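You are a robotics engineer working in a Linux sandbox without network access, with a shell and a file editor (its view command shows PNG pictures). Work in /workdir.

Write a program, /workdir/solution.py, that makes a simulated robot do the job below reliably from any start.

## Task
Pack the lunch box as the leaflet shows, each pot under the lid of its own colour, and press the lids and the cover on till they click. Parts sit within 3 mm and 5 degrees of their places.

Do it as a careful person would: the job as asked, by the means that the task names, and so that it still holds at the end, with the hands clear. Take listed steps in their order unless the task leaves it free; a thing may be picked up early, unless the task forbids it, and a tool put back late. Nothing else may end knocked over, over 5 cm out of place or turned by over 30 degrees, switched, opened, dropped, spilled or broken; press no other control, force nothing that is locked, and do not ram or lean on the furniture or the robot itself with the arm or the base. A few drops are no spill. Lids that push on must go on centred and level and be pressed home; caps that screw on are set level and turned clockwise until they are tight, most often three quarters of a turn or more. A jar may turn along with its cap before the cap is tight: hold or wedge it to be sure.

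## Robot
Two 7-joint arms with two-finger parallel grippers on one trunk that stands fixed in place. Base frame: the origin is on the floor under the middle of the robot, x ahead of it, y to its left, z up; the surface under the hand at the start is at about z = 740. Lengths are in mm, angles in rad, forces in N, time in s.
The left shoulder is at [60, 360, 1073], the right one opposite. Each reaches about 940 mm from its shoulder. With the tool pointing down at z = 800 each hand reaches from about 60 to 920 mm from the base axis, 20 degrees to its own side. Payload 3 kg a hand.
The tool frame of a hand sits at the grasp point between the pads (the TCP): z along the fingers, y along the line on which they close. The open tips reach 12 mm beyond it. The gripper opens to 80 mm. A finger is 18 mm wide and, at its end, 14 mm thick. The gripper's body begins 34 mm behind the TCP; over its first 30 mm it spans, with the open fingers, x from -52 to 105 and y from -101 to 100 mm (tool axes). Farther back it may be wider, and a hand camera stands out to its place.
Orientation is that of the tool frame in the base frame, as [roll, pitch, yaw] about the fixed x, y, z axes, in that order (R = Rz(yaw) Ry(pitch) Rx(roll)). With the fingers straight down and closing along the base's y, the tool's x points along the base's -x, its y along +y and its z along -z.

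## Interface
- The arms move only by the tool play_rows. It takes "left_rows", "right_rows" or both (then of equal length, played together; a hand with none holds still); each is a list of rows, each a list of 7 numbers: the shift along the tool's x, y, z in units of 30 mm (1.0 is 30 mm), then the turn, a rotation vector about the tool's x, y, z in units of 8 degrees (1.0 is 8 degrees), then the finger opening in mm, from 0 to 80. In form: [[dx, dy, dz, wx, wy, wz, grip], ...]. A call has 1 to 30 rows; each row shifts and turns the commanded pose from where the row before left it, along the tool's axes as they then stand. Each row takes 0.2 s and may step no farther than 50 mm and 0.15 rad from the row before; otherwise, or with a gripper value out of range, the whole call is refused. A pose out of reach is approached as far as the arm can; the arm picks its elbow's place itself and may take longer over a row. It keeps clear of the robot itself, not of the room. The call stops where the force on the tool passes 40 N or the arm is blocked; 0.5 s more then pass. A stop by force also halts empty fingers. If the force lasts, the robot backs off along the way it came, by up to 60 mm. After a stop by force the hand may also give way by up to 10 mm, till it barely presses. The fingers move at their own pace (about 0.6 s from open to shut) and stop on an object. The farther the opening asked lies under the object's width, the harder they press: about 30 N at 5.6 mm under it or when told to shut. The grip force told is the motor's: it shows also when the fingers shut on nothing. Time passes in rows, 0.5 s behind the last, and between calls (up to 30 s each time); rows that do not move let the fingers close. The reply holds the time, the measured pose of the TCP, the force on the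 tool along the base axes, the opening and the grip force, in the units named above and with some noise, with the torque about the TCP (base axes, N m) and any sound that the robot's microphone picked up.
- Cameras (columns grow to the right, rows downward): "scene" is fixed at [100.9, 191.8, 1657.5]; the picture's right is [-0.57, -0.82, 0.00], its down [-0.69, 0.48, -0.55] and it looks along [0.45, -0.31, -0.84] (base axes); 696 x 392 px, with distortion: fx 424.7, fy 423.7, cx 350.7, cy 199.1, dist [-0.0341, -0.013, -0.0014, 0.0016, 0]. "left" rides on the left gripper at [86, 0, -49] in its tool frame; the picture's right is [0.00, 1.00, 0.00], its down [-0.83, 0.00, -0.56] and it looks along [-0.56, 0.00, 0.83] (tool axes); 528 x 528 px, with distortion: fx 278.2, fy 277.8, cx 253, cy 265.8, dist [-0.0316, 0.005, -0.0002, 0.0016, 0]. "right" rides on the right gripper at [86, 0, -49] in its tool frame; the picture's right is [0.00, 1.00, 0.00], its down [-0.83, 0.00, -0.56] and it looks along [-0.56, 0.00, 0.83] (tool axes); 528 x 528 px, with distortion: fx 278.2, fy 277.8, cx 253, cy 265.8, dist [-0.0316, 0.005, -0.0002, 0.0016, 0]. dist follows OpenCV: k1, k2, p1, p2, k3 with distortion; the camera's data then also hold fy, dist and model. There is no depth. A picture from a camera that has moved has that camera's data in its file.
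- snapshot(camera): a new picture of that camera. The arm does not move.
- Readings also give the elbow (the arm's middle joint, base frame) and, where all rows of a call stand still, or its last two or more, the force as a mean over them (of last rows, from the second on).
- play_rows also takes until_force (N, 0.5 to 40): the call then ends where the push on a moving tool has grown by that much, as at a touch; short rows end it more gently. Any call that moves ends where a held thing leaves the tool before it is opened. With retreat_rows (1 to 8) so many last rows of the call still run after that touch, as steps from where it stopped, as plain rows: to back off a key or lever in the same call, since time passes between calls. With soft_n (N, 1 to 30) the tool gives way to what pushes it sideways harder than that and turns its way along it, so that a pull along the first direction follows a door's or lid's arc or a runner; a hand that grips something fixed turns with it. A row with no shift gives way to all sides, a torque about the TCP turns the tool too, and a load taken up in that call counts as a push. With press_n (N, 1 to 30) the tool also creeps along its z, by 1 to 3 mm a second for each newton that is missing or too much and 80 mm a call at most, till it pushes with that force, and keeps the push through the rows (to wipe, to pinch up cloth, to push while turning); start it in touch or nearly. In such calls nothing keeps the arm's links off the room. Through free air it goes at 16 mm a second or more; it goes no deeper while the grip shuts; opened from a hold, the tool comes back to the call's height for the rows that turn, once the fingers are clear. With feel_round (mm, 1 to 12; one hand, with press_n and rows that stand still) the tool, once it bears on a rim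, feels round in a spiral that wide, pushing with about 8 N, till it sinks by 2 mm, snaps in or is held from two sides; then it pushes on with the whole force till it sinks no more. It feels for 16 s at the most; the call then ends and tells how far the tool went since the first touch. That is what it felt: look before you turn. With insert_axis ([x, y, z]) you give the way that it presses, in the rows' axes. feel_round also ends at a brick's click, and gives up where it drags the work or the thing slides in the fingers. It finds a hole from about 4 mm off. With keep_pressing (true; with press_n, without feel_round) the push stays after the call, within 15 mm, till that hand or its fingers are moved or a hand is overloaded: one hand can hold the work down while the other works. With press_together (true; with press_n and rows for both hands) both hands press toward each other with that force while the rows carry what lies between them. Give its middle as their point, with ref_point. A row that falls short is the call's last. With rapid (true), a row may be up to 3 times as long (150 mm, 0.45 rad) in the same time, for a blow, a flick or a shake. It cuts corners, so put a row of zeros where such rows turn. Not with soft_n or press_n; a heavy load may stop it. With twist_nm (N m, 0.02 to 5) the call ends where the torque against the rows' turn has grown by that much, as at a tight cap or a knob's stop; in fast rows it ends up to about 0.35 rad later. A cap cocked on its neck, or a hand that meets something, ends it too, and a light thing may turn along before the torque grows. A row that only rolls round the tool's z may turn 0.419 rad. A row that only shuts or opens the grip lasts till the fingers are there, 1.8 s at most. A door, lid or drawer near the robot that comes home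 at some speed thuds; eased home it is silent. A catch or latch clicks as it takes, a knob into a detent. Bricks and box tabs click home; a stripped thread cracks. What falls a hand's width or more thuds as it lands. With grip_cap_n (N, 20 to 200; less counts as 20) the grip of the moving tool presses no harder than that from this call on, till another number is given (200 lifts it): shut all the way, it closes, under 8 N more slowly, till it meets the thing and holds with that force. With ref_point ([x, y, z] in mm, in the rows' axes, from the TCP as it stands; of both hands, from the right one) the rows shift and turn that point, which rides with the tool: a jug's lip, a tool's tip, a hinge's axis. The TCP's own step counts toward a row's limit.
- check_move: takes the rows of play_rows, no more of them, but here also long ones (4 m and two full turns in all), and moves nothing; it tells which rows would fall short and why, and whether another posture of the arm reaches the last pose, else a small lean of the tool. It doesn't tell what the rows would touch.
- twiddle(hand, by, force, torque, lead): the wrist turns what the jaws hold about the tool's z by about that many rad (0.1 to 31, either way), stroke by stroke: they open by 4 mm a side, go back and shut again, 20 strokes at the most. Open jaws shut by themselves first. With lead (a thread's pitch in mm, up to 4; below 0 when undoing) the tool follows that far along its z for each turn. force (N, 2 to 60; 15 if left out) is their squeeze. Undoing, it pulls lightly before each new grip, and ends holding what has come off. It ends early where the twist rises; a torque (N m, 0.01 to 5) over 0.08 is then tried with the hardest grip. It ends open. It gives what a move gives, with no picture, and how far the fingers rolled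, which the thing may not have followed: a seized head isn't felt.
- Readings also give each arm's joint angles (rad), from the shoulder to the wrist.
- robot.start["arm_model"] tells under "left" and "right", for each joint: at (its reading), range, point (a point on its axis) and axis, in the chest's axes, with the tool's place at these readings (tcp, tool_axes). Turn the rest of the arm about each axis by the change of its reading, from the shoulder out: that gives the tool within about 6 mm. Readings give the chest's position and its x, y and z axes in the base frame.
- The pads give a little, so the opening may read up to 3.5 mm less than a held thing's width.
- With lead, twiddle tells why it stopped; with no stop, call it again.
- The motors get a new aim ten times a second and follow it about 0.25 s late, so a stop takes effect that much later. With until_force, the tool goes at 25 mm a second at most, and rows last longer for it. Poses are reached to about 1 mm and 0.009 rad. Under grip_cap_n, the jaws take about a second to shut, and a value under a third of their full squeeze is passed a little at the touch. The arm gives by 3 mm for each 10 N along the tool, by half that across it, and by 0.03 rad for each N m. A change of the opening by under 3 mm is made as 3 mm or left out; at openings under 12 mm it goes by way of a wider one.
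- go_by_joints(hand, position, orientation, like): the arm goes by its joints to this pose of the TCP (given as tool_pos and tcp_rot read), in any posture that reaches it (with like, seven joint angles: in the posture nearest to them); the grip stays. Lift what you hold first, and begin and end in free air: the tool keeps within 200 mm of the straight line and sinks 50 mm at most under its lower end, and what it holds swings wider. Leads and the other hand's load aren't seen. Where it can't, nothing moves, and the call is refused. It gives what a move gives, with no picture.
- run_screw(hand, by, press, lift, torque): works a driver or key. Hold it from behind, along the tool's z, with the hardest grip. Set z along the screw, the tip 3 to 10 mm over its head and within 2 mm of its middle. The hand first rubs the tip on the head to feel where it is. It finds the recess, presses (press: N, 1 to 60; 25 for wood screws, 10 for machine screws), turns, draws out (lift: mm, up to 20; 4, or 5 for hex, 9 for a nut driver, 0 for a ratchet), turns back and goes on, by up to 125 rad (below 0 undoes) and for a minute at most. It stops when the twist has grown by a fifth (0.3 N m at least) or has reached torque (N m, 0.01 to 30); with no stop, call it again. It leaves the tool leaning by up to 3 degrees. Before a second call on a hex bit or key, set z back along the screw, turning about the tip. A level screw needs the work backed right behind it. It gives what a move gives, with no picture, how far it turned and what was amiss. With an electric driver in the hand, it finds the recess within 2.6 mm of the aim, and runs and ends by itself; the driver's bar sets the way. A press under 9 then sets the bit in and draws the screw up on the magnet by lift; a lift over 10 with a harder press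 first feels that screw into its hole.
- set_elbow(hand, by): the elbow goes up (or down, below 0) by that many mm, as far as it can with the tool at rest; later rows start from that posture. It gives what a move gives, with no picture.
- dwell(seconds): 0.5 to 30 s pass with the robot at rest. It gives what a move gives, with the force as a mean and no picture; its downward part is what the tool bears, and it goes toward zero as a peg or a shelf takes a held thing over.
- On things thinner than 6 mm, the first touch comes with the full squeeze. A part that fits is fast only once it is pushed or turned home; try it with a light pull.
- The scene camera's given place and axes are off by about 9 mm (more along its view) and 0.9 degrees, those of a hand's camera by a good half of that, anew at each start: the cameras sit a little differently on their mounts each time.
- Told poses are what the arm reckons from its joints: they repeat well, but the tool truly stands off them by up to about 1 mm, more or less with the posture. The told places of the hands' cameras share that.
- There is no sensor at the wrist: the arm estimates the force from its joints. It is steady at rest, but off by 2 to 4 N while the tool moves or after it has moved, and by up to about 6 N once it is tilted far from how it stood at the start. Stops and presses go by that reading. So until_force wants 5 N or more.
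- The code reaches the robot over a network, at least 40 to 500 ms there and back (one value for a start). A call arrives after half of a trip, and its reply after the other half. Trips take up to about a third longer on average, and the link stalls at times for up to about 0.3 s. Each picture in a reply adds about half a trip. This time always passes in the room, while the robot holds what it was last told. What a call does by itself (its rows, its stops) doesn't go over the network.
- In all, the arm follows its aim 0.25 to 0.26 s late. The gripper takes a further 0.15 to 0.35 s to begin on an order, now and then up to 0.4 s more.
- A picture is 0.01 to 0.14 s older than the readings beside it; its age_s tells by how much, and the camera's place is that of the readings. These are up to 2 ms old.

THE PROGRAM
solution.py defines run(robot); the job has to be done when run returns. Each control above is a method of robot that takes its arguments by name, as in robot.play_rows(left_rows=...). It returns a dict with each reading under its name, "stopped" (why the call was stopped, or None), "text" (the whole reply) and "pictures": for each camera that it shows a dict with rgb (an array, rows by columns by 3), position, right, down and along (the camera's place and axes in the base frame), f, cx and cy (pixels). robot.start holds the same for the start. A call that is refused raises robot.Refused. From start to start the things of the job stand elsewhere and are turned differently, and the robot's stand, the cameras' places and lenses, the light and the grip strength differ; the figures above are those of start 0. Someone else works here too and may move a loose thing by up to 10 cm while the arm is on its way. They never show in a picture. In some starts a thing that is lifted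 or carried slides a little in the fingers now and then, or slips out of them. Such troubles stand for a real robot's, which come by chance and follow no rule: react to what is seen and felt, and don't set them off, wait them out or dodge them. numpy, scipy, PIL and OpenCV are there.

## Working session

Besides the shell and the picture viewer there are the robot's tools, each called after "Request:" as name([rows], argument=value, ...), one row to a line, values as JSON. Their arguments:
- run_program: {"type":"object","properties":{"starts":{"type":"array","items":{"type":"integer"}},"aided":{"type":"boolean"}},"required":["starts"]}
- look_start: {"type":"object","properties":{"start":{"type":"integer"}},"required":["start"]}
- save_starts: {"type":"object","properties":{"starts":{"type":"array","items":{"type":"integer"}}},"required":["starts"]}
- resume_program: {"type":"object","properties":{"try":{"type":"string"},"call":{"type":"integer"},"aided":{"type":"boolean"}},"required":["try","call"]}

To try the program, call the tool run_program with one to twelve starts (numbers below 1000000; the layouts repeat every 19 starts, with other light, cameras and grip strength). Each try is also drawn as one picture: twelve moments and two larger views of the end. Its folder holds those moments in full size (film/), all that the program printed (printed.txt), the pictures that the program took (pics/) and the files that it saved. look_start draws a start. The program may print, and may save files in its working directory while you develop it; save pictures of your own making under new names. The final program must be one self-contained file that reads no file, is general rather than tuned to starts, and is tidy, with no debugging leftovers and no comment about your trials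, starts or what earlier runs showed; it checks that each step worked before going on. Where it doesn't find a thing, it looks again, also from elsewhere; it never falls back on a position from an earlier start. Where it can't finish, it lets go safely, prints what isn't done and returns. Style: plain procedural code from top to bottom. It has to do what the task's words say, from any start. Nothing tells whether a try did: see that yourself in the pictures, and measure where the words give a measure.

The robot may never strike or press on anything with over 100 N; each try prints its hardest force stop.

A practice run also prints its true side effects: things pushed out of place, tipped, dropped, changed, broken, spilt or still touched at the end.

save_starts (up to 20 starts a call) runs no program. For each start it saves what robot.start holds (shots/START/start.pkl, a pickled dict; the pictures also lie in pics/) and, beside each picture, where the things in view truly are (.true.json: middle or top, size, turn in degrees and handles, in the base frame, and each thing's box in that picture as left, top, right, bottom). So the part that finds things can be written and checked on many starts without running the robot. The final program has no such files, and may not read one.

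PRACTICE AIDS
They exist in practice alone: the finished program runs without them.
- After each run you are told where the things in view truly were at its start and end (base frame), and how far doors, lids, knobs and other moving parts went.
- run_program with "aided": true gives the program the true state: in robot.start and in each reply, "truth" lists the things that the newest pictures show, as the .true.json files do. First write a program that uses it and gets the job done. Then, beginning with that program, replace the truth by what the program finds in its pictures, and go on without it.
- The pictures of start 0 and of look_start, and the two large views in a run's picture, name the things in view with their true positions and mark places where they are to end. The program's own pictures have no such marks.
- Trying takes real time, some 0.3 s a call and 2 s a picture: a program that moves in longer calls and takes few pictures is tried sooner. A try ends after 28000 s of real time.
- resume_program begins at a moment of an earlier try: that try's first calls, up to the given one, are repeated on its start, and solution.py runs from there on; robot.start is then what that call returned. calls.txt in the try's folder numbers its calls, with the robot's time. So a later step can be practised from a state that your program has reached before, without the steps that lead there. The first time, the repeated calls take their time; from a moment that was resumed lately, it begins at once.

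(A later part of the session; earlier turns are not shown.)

View /workdir/view/searches049.png

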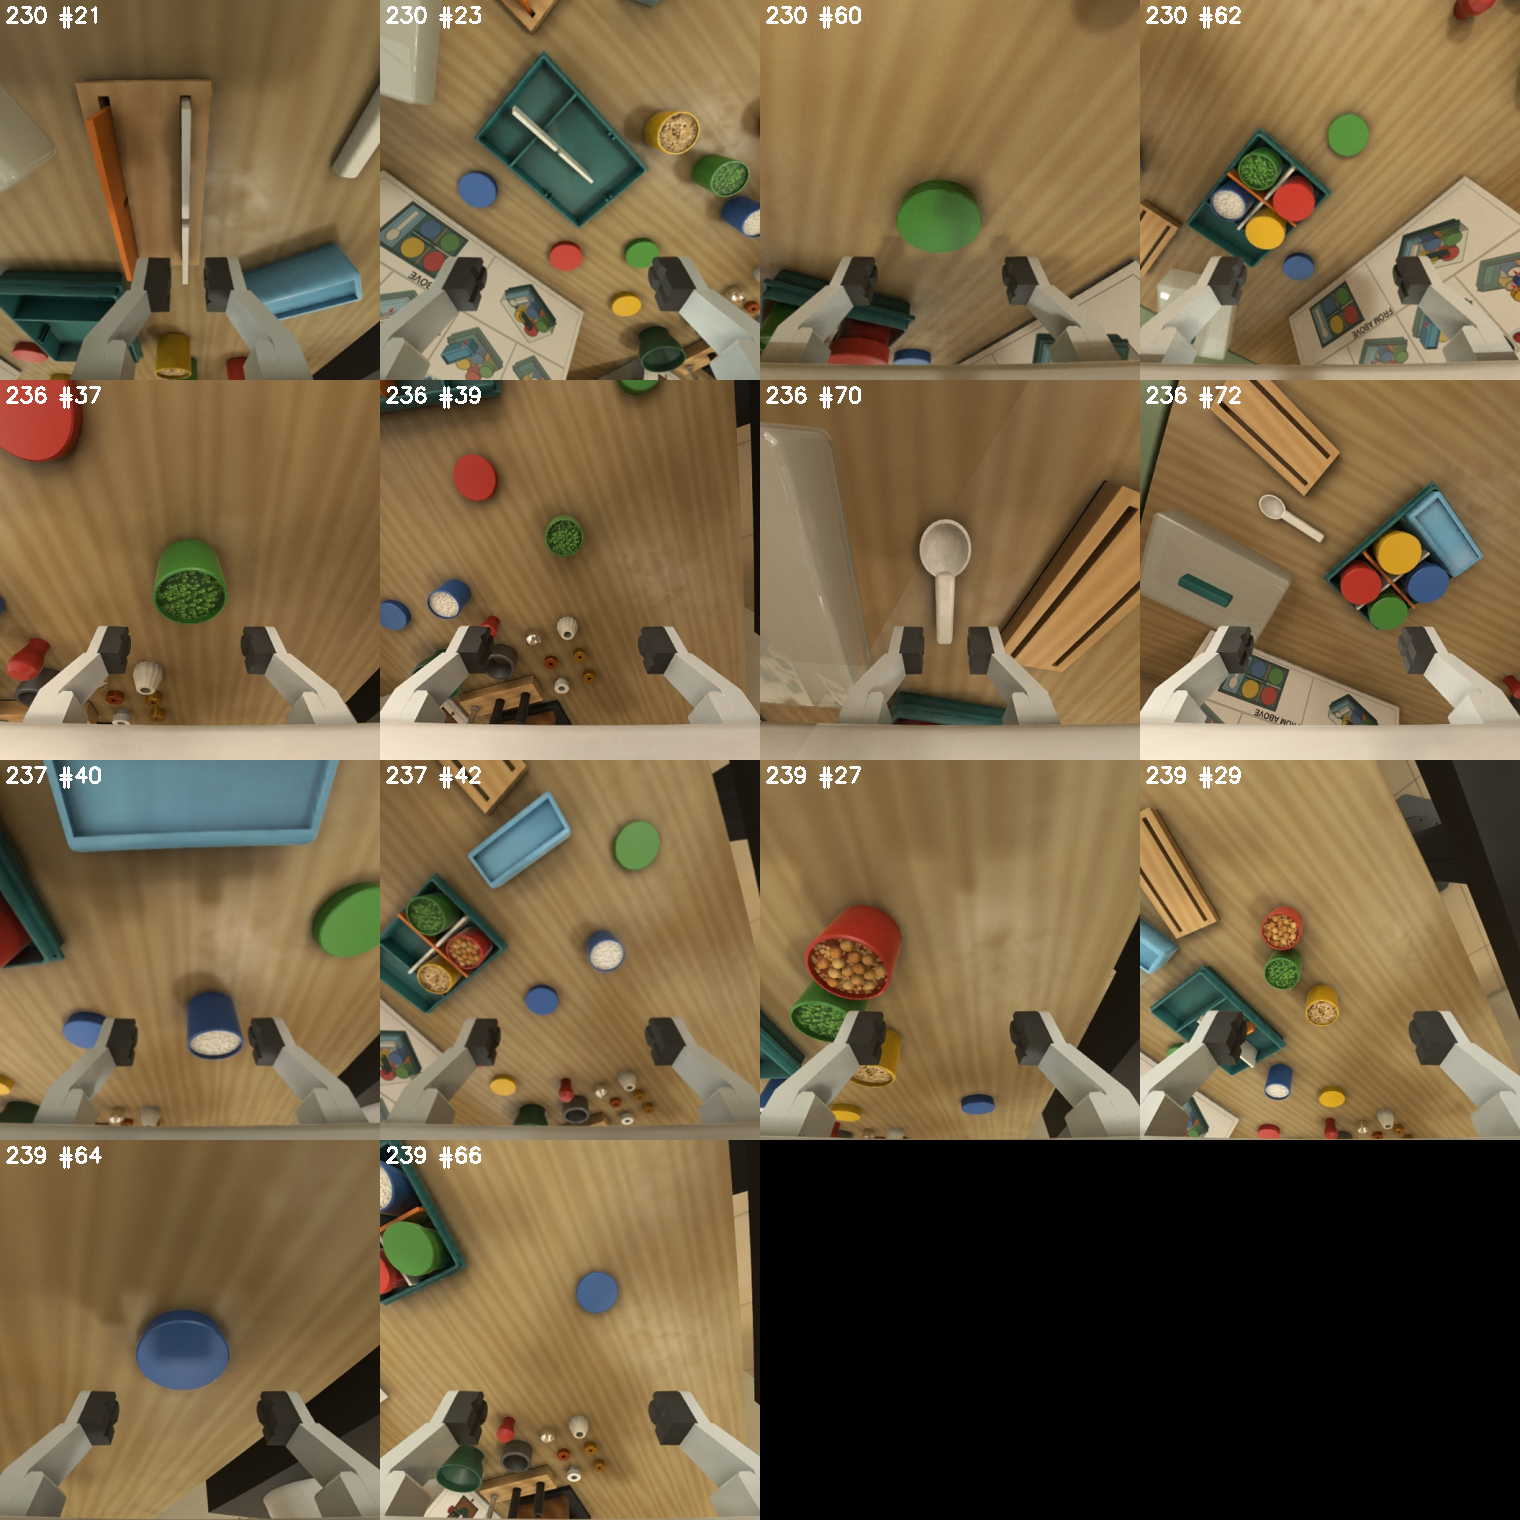

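View /workdir/view/a.png

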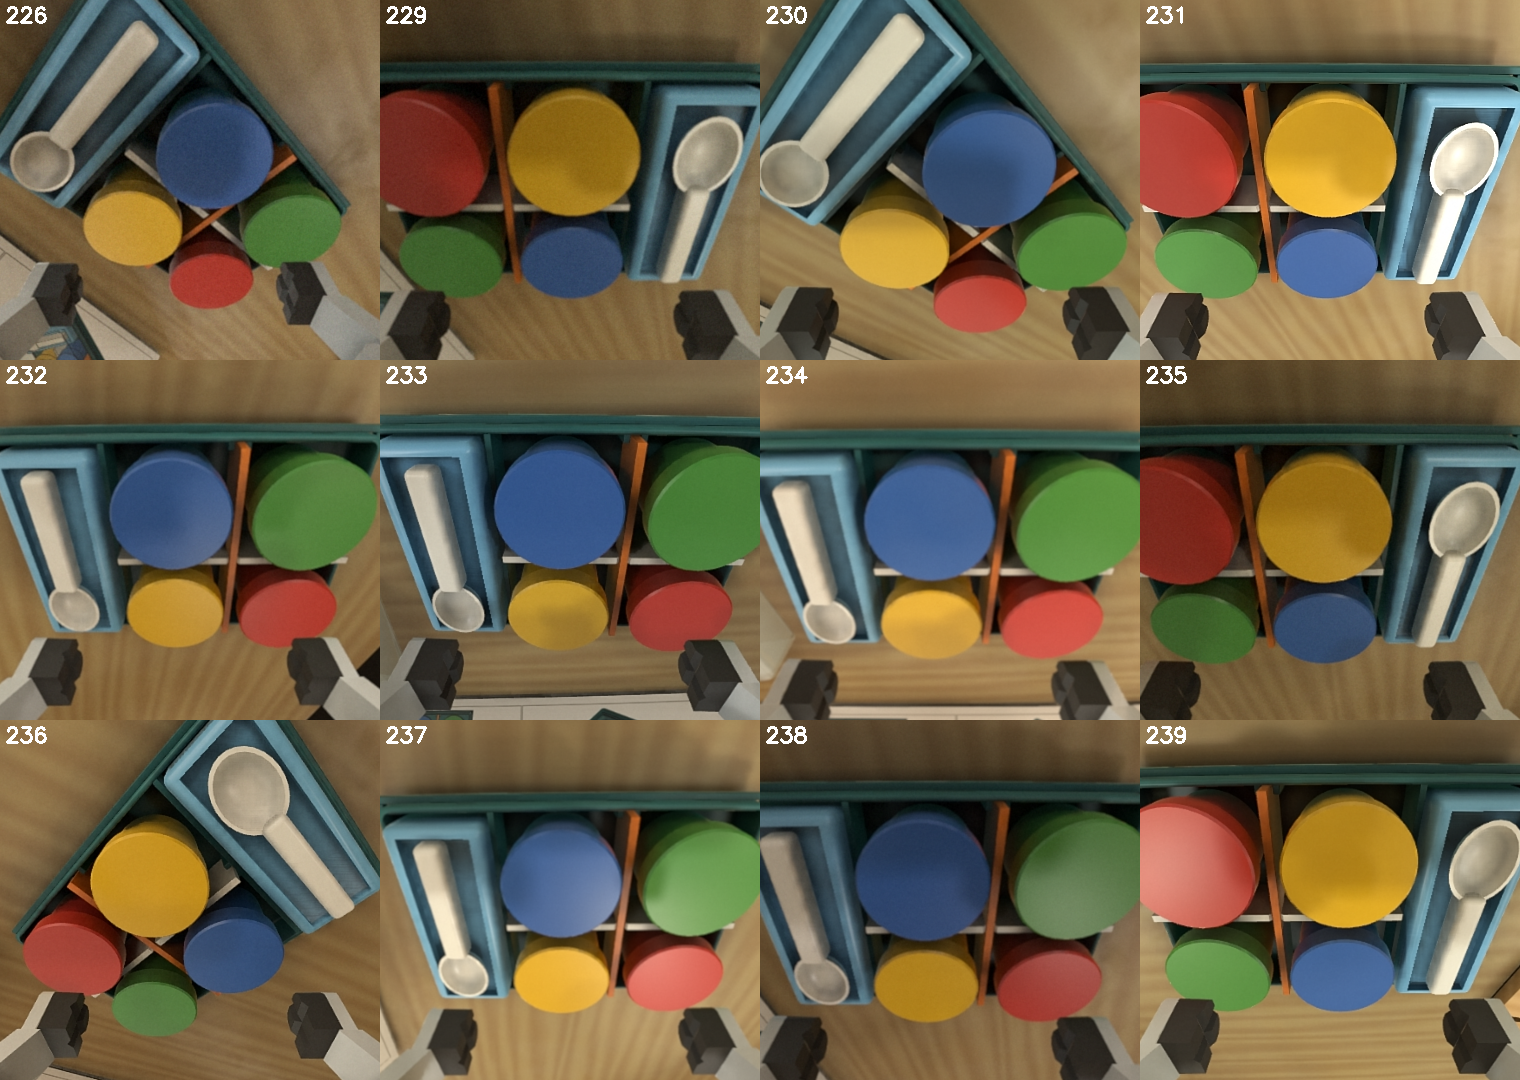

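View /workdir/view/b.png

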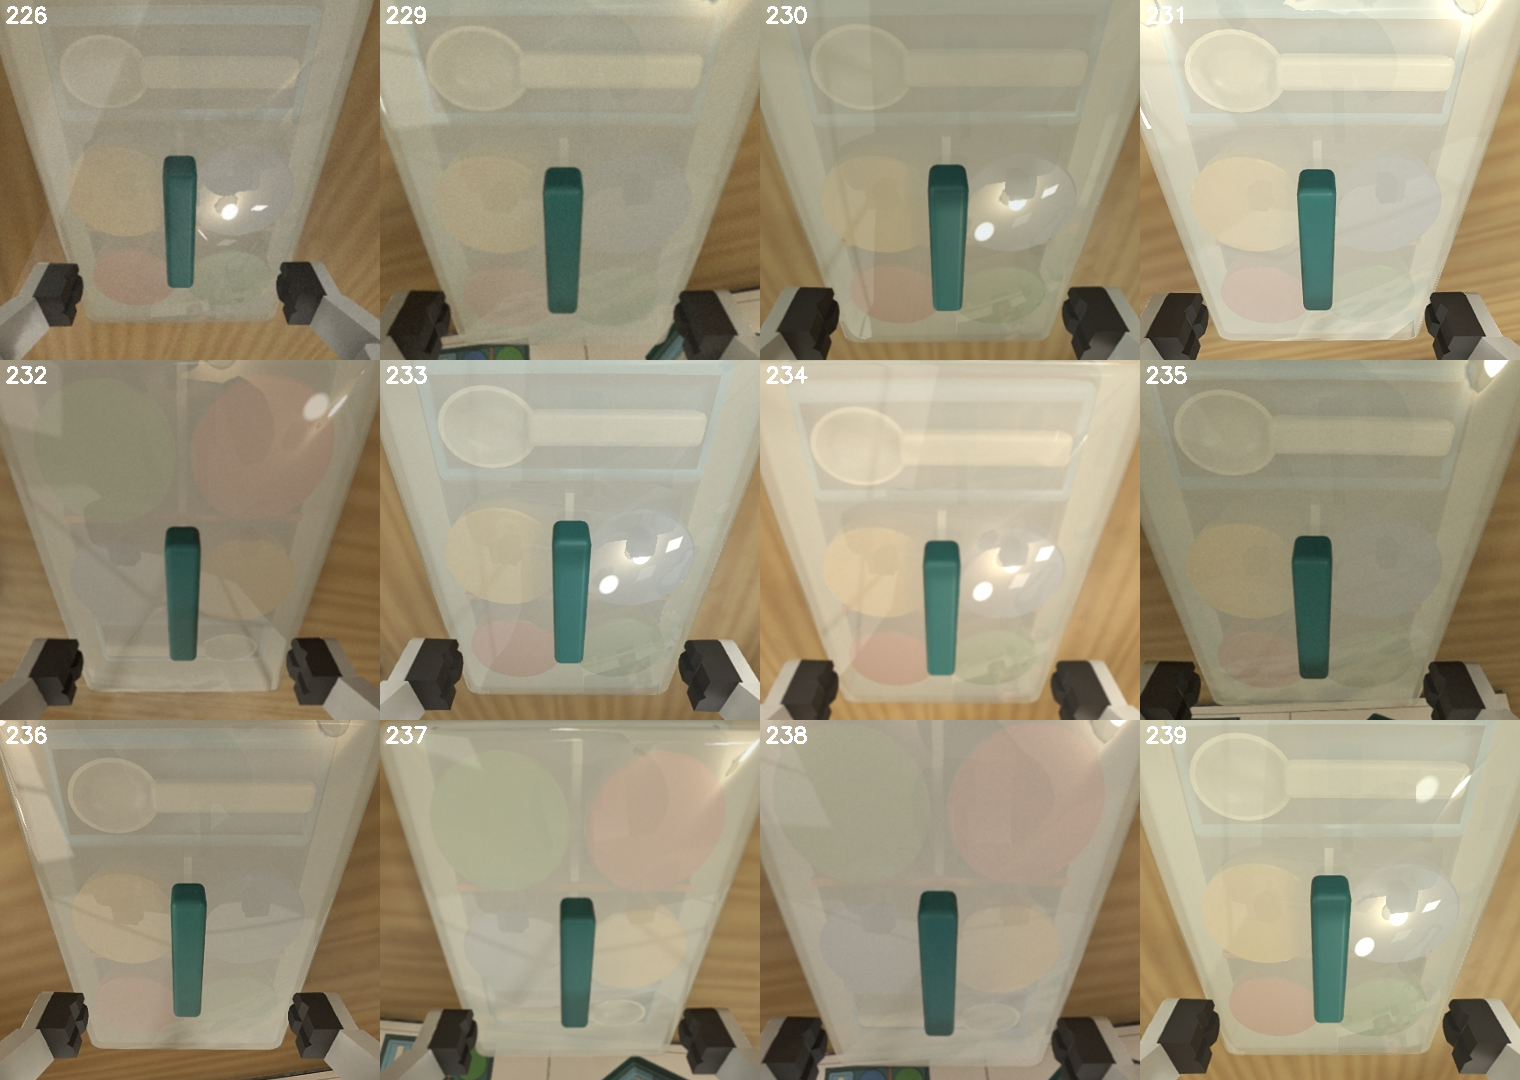

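```bash
cd /workdir && wc solution.py && sed -n 1,420p solution.py
```

```text
 1722 10518 80045 solution.py
"""Pack the lunch box as its leaflet shows: dividers, pots, lids, ice pack, spoon, cover.

Lengths are in mm and angles in degrees.  A pose is a 4 x 4 matrix in the base frame.  A thing's own frame
sits in the middle of its underside, with x along its length.
"""
from contextlib import suppress
from functools import lru_cache
from itertools import product
from types import SimpleNamespace

import cv2
import numpy as np
from scipy.optimize import least_squares
from scipy.spatial import ConvexHull
from scipy.spatial.transform import Rotation

TABLE = 740.0
HANDS = ("right", "left")
OTHER = {"right": "left", "left": "right"}
SHOULDER = {"right": np.array([60.0, -360.0, 1073.0]), "left": np.array([60.0, 360.0, 1073.0])}
WRIST_TURN = {"right": (-108.0, 198.0), "left": (-198.0, 108.0)}   # hand's yaw against the arm's bearing
PARKED = {"right": (380.0, -600.0), "left": (380.0, 560.0)}
USUAL_POSTURE = [0.0, -0.4, 0.0, 2.6, 0.0, 0.9, 0.0]                # joint angles of a parked arm, in rad
HIGH = 1020.0                                                       # above everything on the table
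TIP, PALM, WRIST = 12.0, -34.0, -207.0                              # along the tool, from the grasp point
UP = np.array([0.0, 0.0, 1.0])
COLOURS = ("red", "yellow", "green", "blue")

W = SimpleNamespace()                                               # all that is known about robot and table


class Trouble(Exception):
    """A step that cannot be carried through."""


class Slipped(Exception):
    """The held thing has left the fingers."""


# ---------------------------------------------------------------- poses and solids

def frame(x=0.0, y=0.0, z=0.0, yaw=0.0, pitch=0.0, roll=0.0):
    T = np.eye(4)
    T[:3, :3] = Rotation.from_euler("xyz", [roll, pitch, yaw], degrees=True).as_matrix()
    T[:3, 3] = x, y, z
    return T


def hand_pose(x, y, z, yaw, lean=0.0):
    """Fingers down; the camera looks along the yaw, and a positive lean makes it look more steeply down."""
    return frame(x, y, z, yaw) @ frame(pitch=180.0 + lean)


def shifted(T, dx=0.0, dy=0.0, dz=0.0):
    return frame(dx, dy, dz) @ T


def at_height(T, z):
    return shifted(T, dz=z - T[2, 3])


def apply(T, points):
    return np.asarray(points, float) @ T[:3, :3].T + T[:3, 3]


def inverse(T):
    return np.linalg.inv(T)


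def wrap(angle, period=360.0):
    return (angle + period / 2) % period - period / 2


def heading(T):
    return np.degrees(np.arctan2(-T[0, 1], T[1, 1]))


def tilt(T):
    """How far a thing is from upright."""
    return np.degrees(np.arccos(np.clip(T[2, 2], -1, 1)))


def slant(T):
    """How far a tool is from pointing straight down."""
    return 180 - tilt(T)


def leaning(T):
    """Whether a thing rests on none of its faces."""
    return abs(T[2, :3]).max() < np.cos(np.radians(4))


def swung(T, axis, towards):
    """The pose, turned about its origin the shortest way till an axis points in a direction."""
    normal = np.cross(axis, towards)
    angle = np.arctan2(np.linalg.norm(normal), axis @ towards)
    turn = np.eye(4)
    turn[:3, :3] = Rotation.from_rotvec(normal / (np.linalg.norm(normal) + 1e-12) * angle).as_matrix()
    return frame(*T[:3, 3]) @ turn @ frame(*-T[:3, 3]) @ T


def plumb(T):
    return swung(T, T[:3, 2], -UP)


def gap(A, B):
    return np.linalg.norm(A[:2, 3] - B[:2, 3])


def solid(points):
    points = np.asarray(points, float)
    return SimpleNamespace(points=points, faces=np.unique(ConvexHull(points).equations.round(6), axis=0))


def block(xs, ys, zs):
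    return solid([(x, y, z) for x in xs for y in ys for z in zs])


def rounded(length, width, radius, levels, x=0.0):
    """A block with round corners; levels are pairs of a height and of how far the side is set in there."""
    points = []
    for z, inset in levels:
        for k, (sx, sy) in enumerate(((1, 1), (-1, 1), (-1, -1), (1, -1))):
            for a in np.radians(np.linspace(0, 90, 4) + 90 * k):
                r = max(radius - inset, 0.1)
                points.append((x + sx * (length / 2 - inset - r) + r * np.cos(a),
                               sy * (width / 2 - inset - r) + r * np.sin(a), z))
    return solid(points)


def turned(levels, x=0.0, oval=1.0):
    """A round body; levels are pairs of a height and a radius."""
    angles = np.radians(np.arange(0, 360, 9))
    return solid([(x + oval * r * np.cos(a), r * np.sin(a), z) for z, r in levels for a in angles])


# ---------------------------------------------------------------- the kit and the leaflet's plan

def part(colour, outline, size, seat=None, hold=None, way_in=None, rest=0.0, period=180.0, body=None, marks=()):
    """outline: the solids of that colour; seat: the place in the box; rest: how high above the table it waits;
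    period: the turn after which it looks the same (0 for round things); marks: what tells its way up."""
    body = body or outline
    return SimpleNamespace(colour=colour, outline=outline, body=body, size=size, seat=seat, hold=hold,
                           way_in=way_in, rest=rest, period=period, marks=marks,
                           corners=np.concatenate([shape.points for shape in body]))


def pinch(width, tips, slack, x=0.0):
    """The width between the pads, the height of their tips on the thing and how much they open to let it go."""
    return SimpleNamespace(width=width, tips=tips, slack=slack, x=x)


def fitting(entry, stop, short, room):
    """Heights in the box of a thing's underside: where it may first touch and where it is let go.
    short: how far above that it still counts as in; room: its play to the sides."""
    return SimpleNamespace(entry=entry, stop=stop, short=short, room=room)


def slot(z):
    """Lines across a divider's slot, each with the direction in which it faces."""
    return [(np.linspace((-9, 0, z + dz), (9, 0, z + dz), 24), (0, side, 0)) for dz in (-3, 0, 3) for side in (-1, 1)]


def hollow(z):
    """Lines across the edges of the ice pack's hollow."""
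    return [(np.linspace((x, 0, z), (x, y, z), 24), (0, 0, 1)) for x in (-30, 0, 30) for y in (-20, 20)]


def spokes(inner, outer, z, facing, x=0.0, oval=1.0):
    """Lines across the food in a pot, or across the inner edge of a lid or of the spoon's bowl."""
    lines = [apply(frame(yaw=turn), np.linspace((inner, 0, z), (outer, 0, z), 24)) for turn in range(15, 360, 30)]
    return [(line * (oval, 1, 1) + (x, 0, 0), (0, 0, facing)) for line in lines]


FLOOR, RIM, FLANGE, CROSS, PARTITION, POCKET = 4.0, 26.0, 17.5, -26.4, 38.9, 65.4
CELLS = {"red": (-59.4, 31.0), "yellow": (6.6, 31.0), "green": (-59.4, -31.0), "blue": (6.6, -31.0)}
HANDLE = rounded(70, 14, 2.5, [(41, 0), (55.2, 0), (57, 1.8)])
KIT = {
    "box": part("teal", [block((-97, 97), (-66.5, 66.5), (15.5, FLANGE)),
                         rounded(187, 126, 5, [(2, 2), (4, 0), (24.8, 0), (RIM, 1.2)])], (194, 133, RIM), period=360.0,
                body=[block((-93.5, 93.5), (60, 63), (0, RIM)), block((-93.5, 93.5), (-63, -60), (0, RIM)),
                      block((90.5, 93.5), (-63, 63), (0, RIM)), block((-93.5, -90.5), (-63, 63), (0, RIM)),
                      block((37.6, 40.2), (-63, 63), (0, RIM)), block((-92, 92), (-62, 62), (0, FLOOR - 1))]),
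    "rack": part("wood", [block((-72, 72), (-34, 34), (0, 12))], (144, 68, 12)),
    "white divider": part("white", [block((-63.5, 63.5), (-2, 2), (0, 32))], (127, 4, 32), frame(CROSS, 0, FLOOR),
                          pinch(4, 18, 10), fitting(RIM, FLOOR, 12, 0.8), rest=4.0, marks=slot(25)),
    "orange divider": part("orange", [block((-59.5, 59.5), (-2, 2), (0, 32))], (119, 4, 32), frame(CROSS, 0, FLOOR, 90),
                           pinch(4, 18, 10, x=15), fitting(36, FLOOR, 12, 0.8), rest=4.0, marks=slot(7)),
}
for _colour in COLOURS:
    KIT[_colour + " pot"] = part(_colour, [turned([(0, 23.3), (1.3, 24.5), (40, 24.5), (42, 23.0)])], (49, 49, 42),
                                 frame(*CELLS[_colour], FLOOR), pinch(49, 33.5, 6), fitting(36, FLOOR, 12, 1.5),
                                 period=0.0, marks=spokes(-15, 15, 41, 1))
for _colour in COLOURS:
    KIT[_colour + " lid"] = part(_colour, [turned([(0, 27.8), (11, 27.8), (12, 26.9)])], (55.5, 55.5, 12),
                                 frame(*CELLS[_colour], FLOOR + 33), pinch(55.5, 2, 5), fitting(46, 40, 2.5, 1.2),
                                 period=0.0, marks=spokes(17, 25.5, 0, -1))
KIT["ice pack"] = part("ice", [rounded(116.4, 47.4, 4, [(0, 4), (1.2, 1.2), (4, 0), (30, 0), (32.8, 1.2), (34, 4)])],
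                       (116, 47, 34), frame(POCKET, 0, FLOOR, 90), pinch(47, 25, 3), fitting(RIM, 13, 6, 1.2),
                       marks=hollow(34))
KIT["spoon"] = part("white", [rounded(66, 12, 2, [(0, 1.2), (1.2, 0), (10.8, 0), (12, 1.2)], x=-16.5),
                              turned([(2.5, 8), (5, 11.5), (10, 14.5)], x=31.5, oval=1.3)], (100, 29, 12),
                    frame(POCKET, -0.5, FLOOR + 29, 90), pinch(12, 6.5, 6, x=-3), fitting(38, 32.5, 4, 1.2),
                    period=360.0, marks=spokes(9, 14.5, 10, 1, x=31.5, oval=1.3))
KIT["cover"] = part("teal", [HANDLE], (194, 133, 57), frame(0, 0, FLANGE), pinch(14, 44, 14),
                    fitting(RIM, 21, 2.5, 1.0), body=[HANDLE, block((-97, 97), (-66.5, 66.5), (0, 41))])
STEPS = [name for name, thing in KIT.items() if thing.hold]


def kind_of(name):
    return name.split()[-1]


def middle(name, T):
    """The middle of the coloured part of a thing."""
    points = np.concatenate([shape.points for shape in KIT[name].outline])
    return apply(T, (points.min(0) + points.max(0)) / 2)


def within(name, T, points):
    """Which of some points lie inside a thing at a pose."""
    points = apply(inverse(T), points)
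    return np.any([(points @ shape.faces[:, :3].T + shape.faces[:, 3]).max(1) < 0.3 for shape in KIT[name].body], 0)


@lru_cache(None)
def filling(name):
    """Points that fill a thing."""
    ends = zip(KIT[name].corners.min(0) + 1, KIT[name].corners.max(0) - 1)
    grid = np.array(list(product(*(np.linspace(low, high, int((high - low) / 6) + 2) for low, high in ends))))
    return grid[within(name, np.eye(4), grid)]


def lowest(name, T):
    return apply(T, KIT[name].corners)[:, 2].min()


def highest(name, T):
    return apply(T, KIT[name].corners)[:, 2].max()


def on_table(name, T):
    return shifted(T, dz=TABLE - lowest(name, T))


def squared(name, T):
    """The pose, turned about the thing's middle onto the nearest of its faces."""
    level = swung(T, max((sign * T[:3, k] for k in range(3) for sign in (1, -1)), key=lambda axis: axis[2]), UP)
    return shifted(level, *(middle(name, T) - middle(name, level)))


# ---------------------------------------------------------------- moving the arms

def measured(hand):
    """The tool's pose as last read, in the frame that the hand camera's places are told in."""
    T = np.eye(4)
    T[:3, :3] = Rotation.from_euler("xyz", W.reply[hand + "_tcp_rot"]).as_matrix()
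    T[:3, 3] = W.reply[hand + "_tool_pos"] - W.reading_offset[hand]
    return T


def opening(hand):
    return W.reply[hand + "_gripper_width"]


def stretch(hand, T):
    """How far the wrist is from the shoulder with the tool at this pose; the arm is straight at 719."""
    flange = apply(T, (0, 0, WRIST)) - SHOULDER[hand]
    outward = flange - T[:3, 2] * (flange @ T[:3, 2])
    return np.linalg.norm(flange - 88 * outward / np.linalg.norm(outward))


def bearing(hand, T):
    x, y = T[:2, 3] - SHOULDER[hand][:2]
    return np.degrees(np.arctan2(y, x))


def wrist_turn(hand, T):
    mean = np.mean(WRIST_TURN[hand])
    return mean + wrap(heading(T) - bearing(hand, T) - mean)


def in_reach(hand, T, longest=707.0):
    low, high = WRIST_TURN[hand]
    return 230 < stretch(hand, T) < longest and low + slant(T) / 3 < wrist_turn(hand, T) < high - slant(T) / 3


def drawn_in(hand, T, longest=698.0):
    """The pose, moved towards the shoulder as far as it takes to be within reach."""
    inward = SHOULDER[hand][:2] - T[:2, 3]
    while stretch(hand, T) > longest:
        T = shifted(T, *(inward / np.linalg.norm(inward)))
    return T


def between(hand, A, B, step=30.0):
    """Poses from A to B along a straight line; the hand turns the way round that its wrist allows."""
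    yaw = wrist_turn(hand, plumb(B)) + bearing(hand, B) - wrist_turn(hand, plumb(A)) - bearing(hand, A)
    lean = Rotation.from_matrix((frame(yaw=yaw) @ A)[:3, :3].T @ B[:3, :3]).as_rotvec()
    turn = abs(np.radians(yaw)) + np.linalg.norm(lean)
    count = max(1, int(np.ceil(max(np.linalg.norm(B[:3, 3] - A[:3, 3]) / step, turn / 0.14))))
    longest = max(700.0, stretch(hand, A), stretch(hand, B)) + 2
    poses = []
    for t in np.arange(1, count + 1) / count:
        T = frame(yaw=t * yaw) @ A
        T[:3, :3] = T[:3, :3] @ Rotation.from_rotvec(t * lean).as_matrix()
        T[:3, 3] = (1 - t) * A[:3, 3] + t * B[:3, 3]
        poses.append(drawn_in(hand, T, longest))
    return poses


def note_release():
    """Note that the held thing is out of the hand, and where it was last."""
    W.things[W.held.name], W.held = measured(W.held.hand) @ W.held.pose, None


def play(hand, poses, **options):
    """Lead the hand through the poses; tells whether it got through without a stop."""
    for first in range(0, len(poses), 30):
        rows = []
        for T in poses[first:first + 30]:
            step = inverse(W.aim[hand]) @ T
            turn = np.degrees(Rotation.from_matrix(step[:3, :3]).as_rotvec())
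            rows.append([float(v) for v in (*(step[:3, 3] / 30), *(turn / 8), W.grip[hand])])
            W.aim[hand] = T
        W.reply = W.robot.play_rows(**{hand + "_rows": rows}, **options)
        W.snapped |= "snap" in W.reply["text"] or "click" in W.reply["text"]
        stopped = W.reply["stopped"] or np.linalg.norm(measured(hand)[:3, 3] - W.aim[hand][:3, 3]) > 12
        if stopped:
            W.aim[hand] = measured(hand)
        if W.held and (opening(W.held.hand) < min(W.held.width - 3.5, 0.87 * W.held.width)
                       or "left the tool" in str(W.reply["stopped"])):
            note_release()
            raise Slipped
        if stopped:
            return False
    return True


def move(hand, *targets, step=30.0, **options):
    poses = [W.aim[hand]]
    for T in targets:
        poses += between(hand, poses[-1], T, step)
    return play(hand, poses[1:] + poses[-1:], **options)


def lower(hand, z, force=7.0, step=3.0, along=UP):
    """Sink to a height, or till something bears the hand; tells whether it got there."""
    drop = measured(hand)[2, 3] - z
    drops = np.linspace(0, drop, max(1, int(np.ceil(drop / step))) + 1)[1:]
    return play(hand, [shifted(W.aim[hand], *-along * dz) for dz in drops], until_force=force)


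def rise(hand, by, step=8.0):
    return move(hand, shifted(W.aim[hand], dz=by), step=step)


def line_up(hand, goal, tolerance, point=np.eye(4), above=10.0):
    """Come down to a pose so that a point of the tool is off by no more than a tolerance; False at a touch.

    The joints stop a little off their aims each time, so the tool bobs up and down till it stops well.
    """
    aim, wanted = goal, goal @ point
    if not move(hand, shifted(aim, dz=above), step=8, until_force=8):
        return False
    for _ in range(10):
        if not play(hand, [shifted(aim, dz=dz) for dz in (4, 2, 0, 0)], until_force=8):
            return False
        reached = measured(hand) @ point
        shift, turn = wanted[:2, 3] - reached[:2, 3], wrap(heading(wanted) - heading(reached))
        if np.linalg.norm(shift) < tolerance and abs(turn) < 0.8 * tolerance:
            break
        aim = frame(*(wanted[:2, 3] + 0.6 * shift), 0, 0.6 * turn) @ frame(*-wanted[:2, 3]) @ aim
    return True


def set_grip(hand, width):
    W.grip[hand] = float(np.clip(width, 0, 80))
    play(hand, [W.aim[hand]] * 3)


def park(hand):
    """Lead an arm out of the way and into its usual posture; tells whether it got there."""
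    home = hand_pose(*PARKED[hand], HIGH, 0)
    for _ in range(3):
        if gap(W.aim[hand], home) > 20:
            move(hand, drawn_in(hand, at_height(W.aim[hand], HIGH)), home)
            if measured(hand)[2, 3] > HIGH - 20:
                with suppress(W.robot.Refused):
                    W.reply = W.robot.go_by_joints(hand=hand, position=(home[:3, 3] + W.reading_offset[hand]).tolist(),
                                                   orientation=[np.pi, 0.0, np.pi], like=USUAL_POSTURE)
                    W.aim[hand] = measured(hand) if W.reply["stopped"] else home
    return gap(W.aim[hand], home) <= 20


def take_turn(hand):
    """One arm works at a time; the other one waits out of the way.

    An elbow drifts aside in the course of work, at the cost of reach and precision; parking sets it right.
    """
    W.hand = hand
    if not park(OTHER[hand]):
        raise Trouble(f"the {OTHER[hand]} arm does not get out of the way")
    if not W.held and abs(W.reply[hand + "_joint angles"][2]) > 1.3:
        park(hand)


# ---------------------------------------------------------------- pictures

NOMINAL_MOUNT = frame(86.0, 0.0, -48.7, 90, 0, -34.2)                # the hand camera in the tool frame


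def snapshot(hand):
    """A picture, with the tool's pose as the camera's told place gives it.

    That pose and the one read differ by a level shift and by one that rides with the tool; all pictures tell them.
    """
    view = make_view(hand, W.robot.snapshot(camera=hand)["pictures"][hand], opening(hand))
    rows = np.column_stack([np.eye(3, 2), view.tool[:3, :3], W.reply[hand + "_tool_pos"] - view.tool[:3, 3]])
    equations = W.equations[hand] = np.vstack([W.equations[hand], rows])
```

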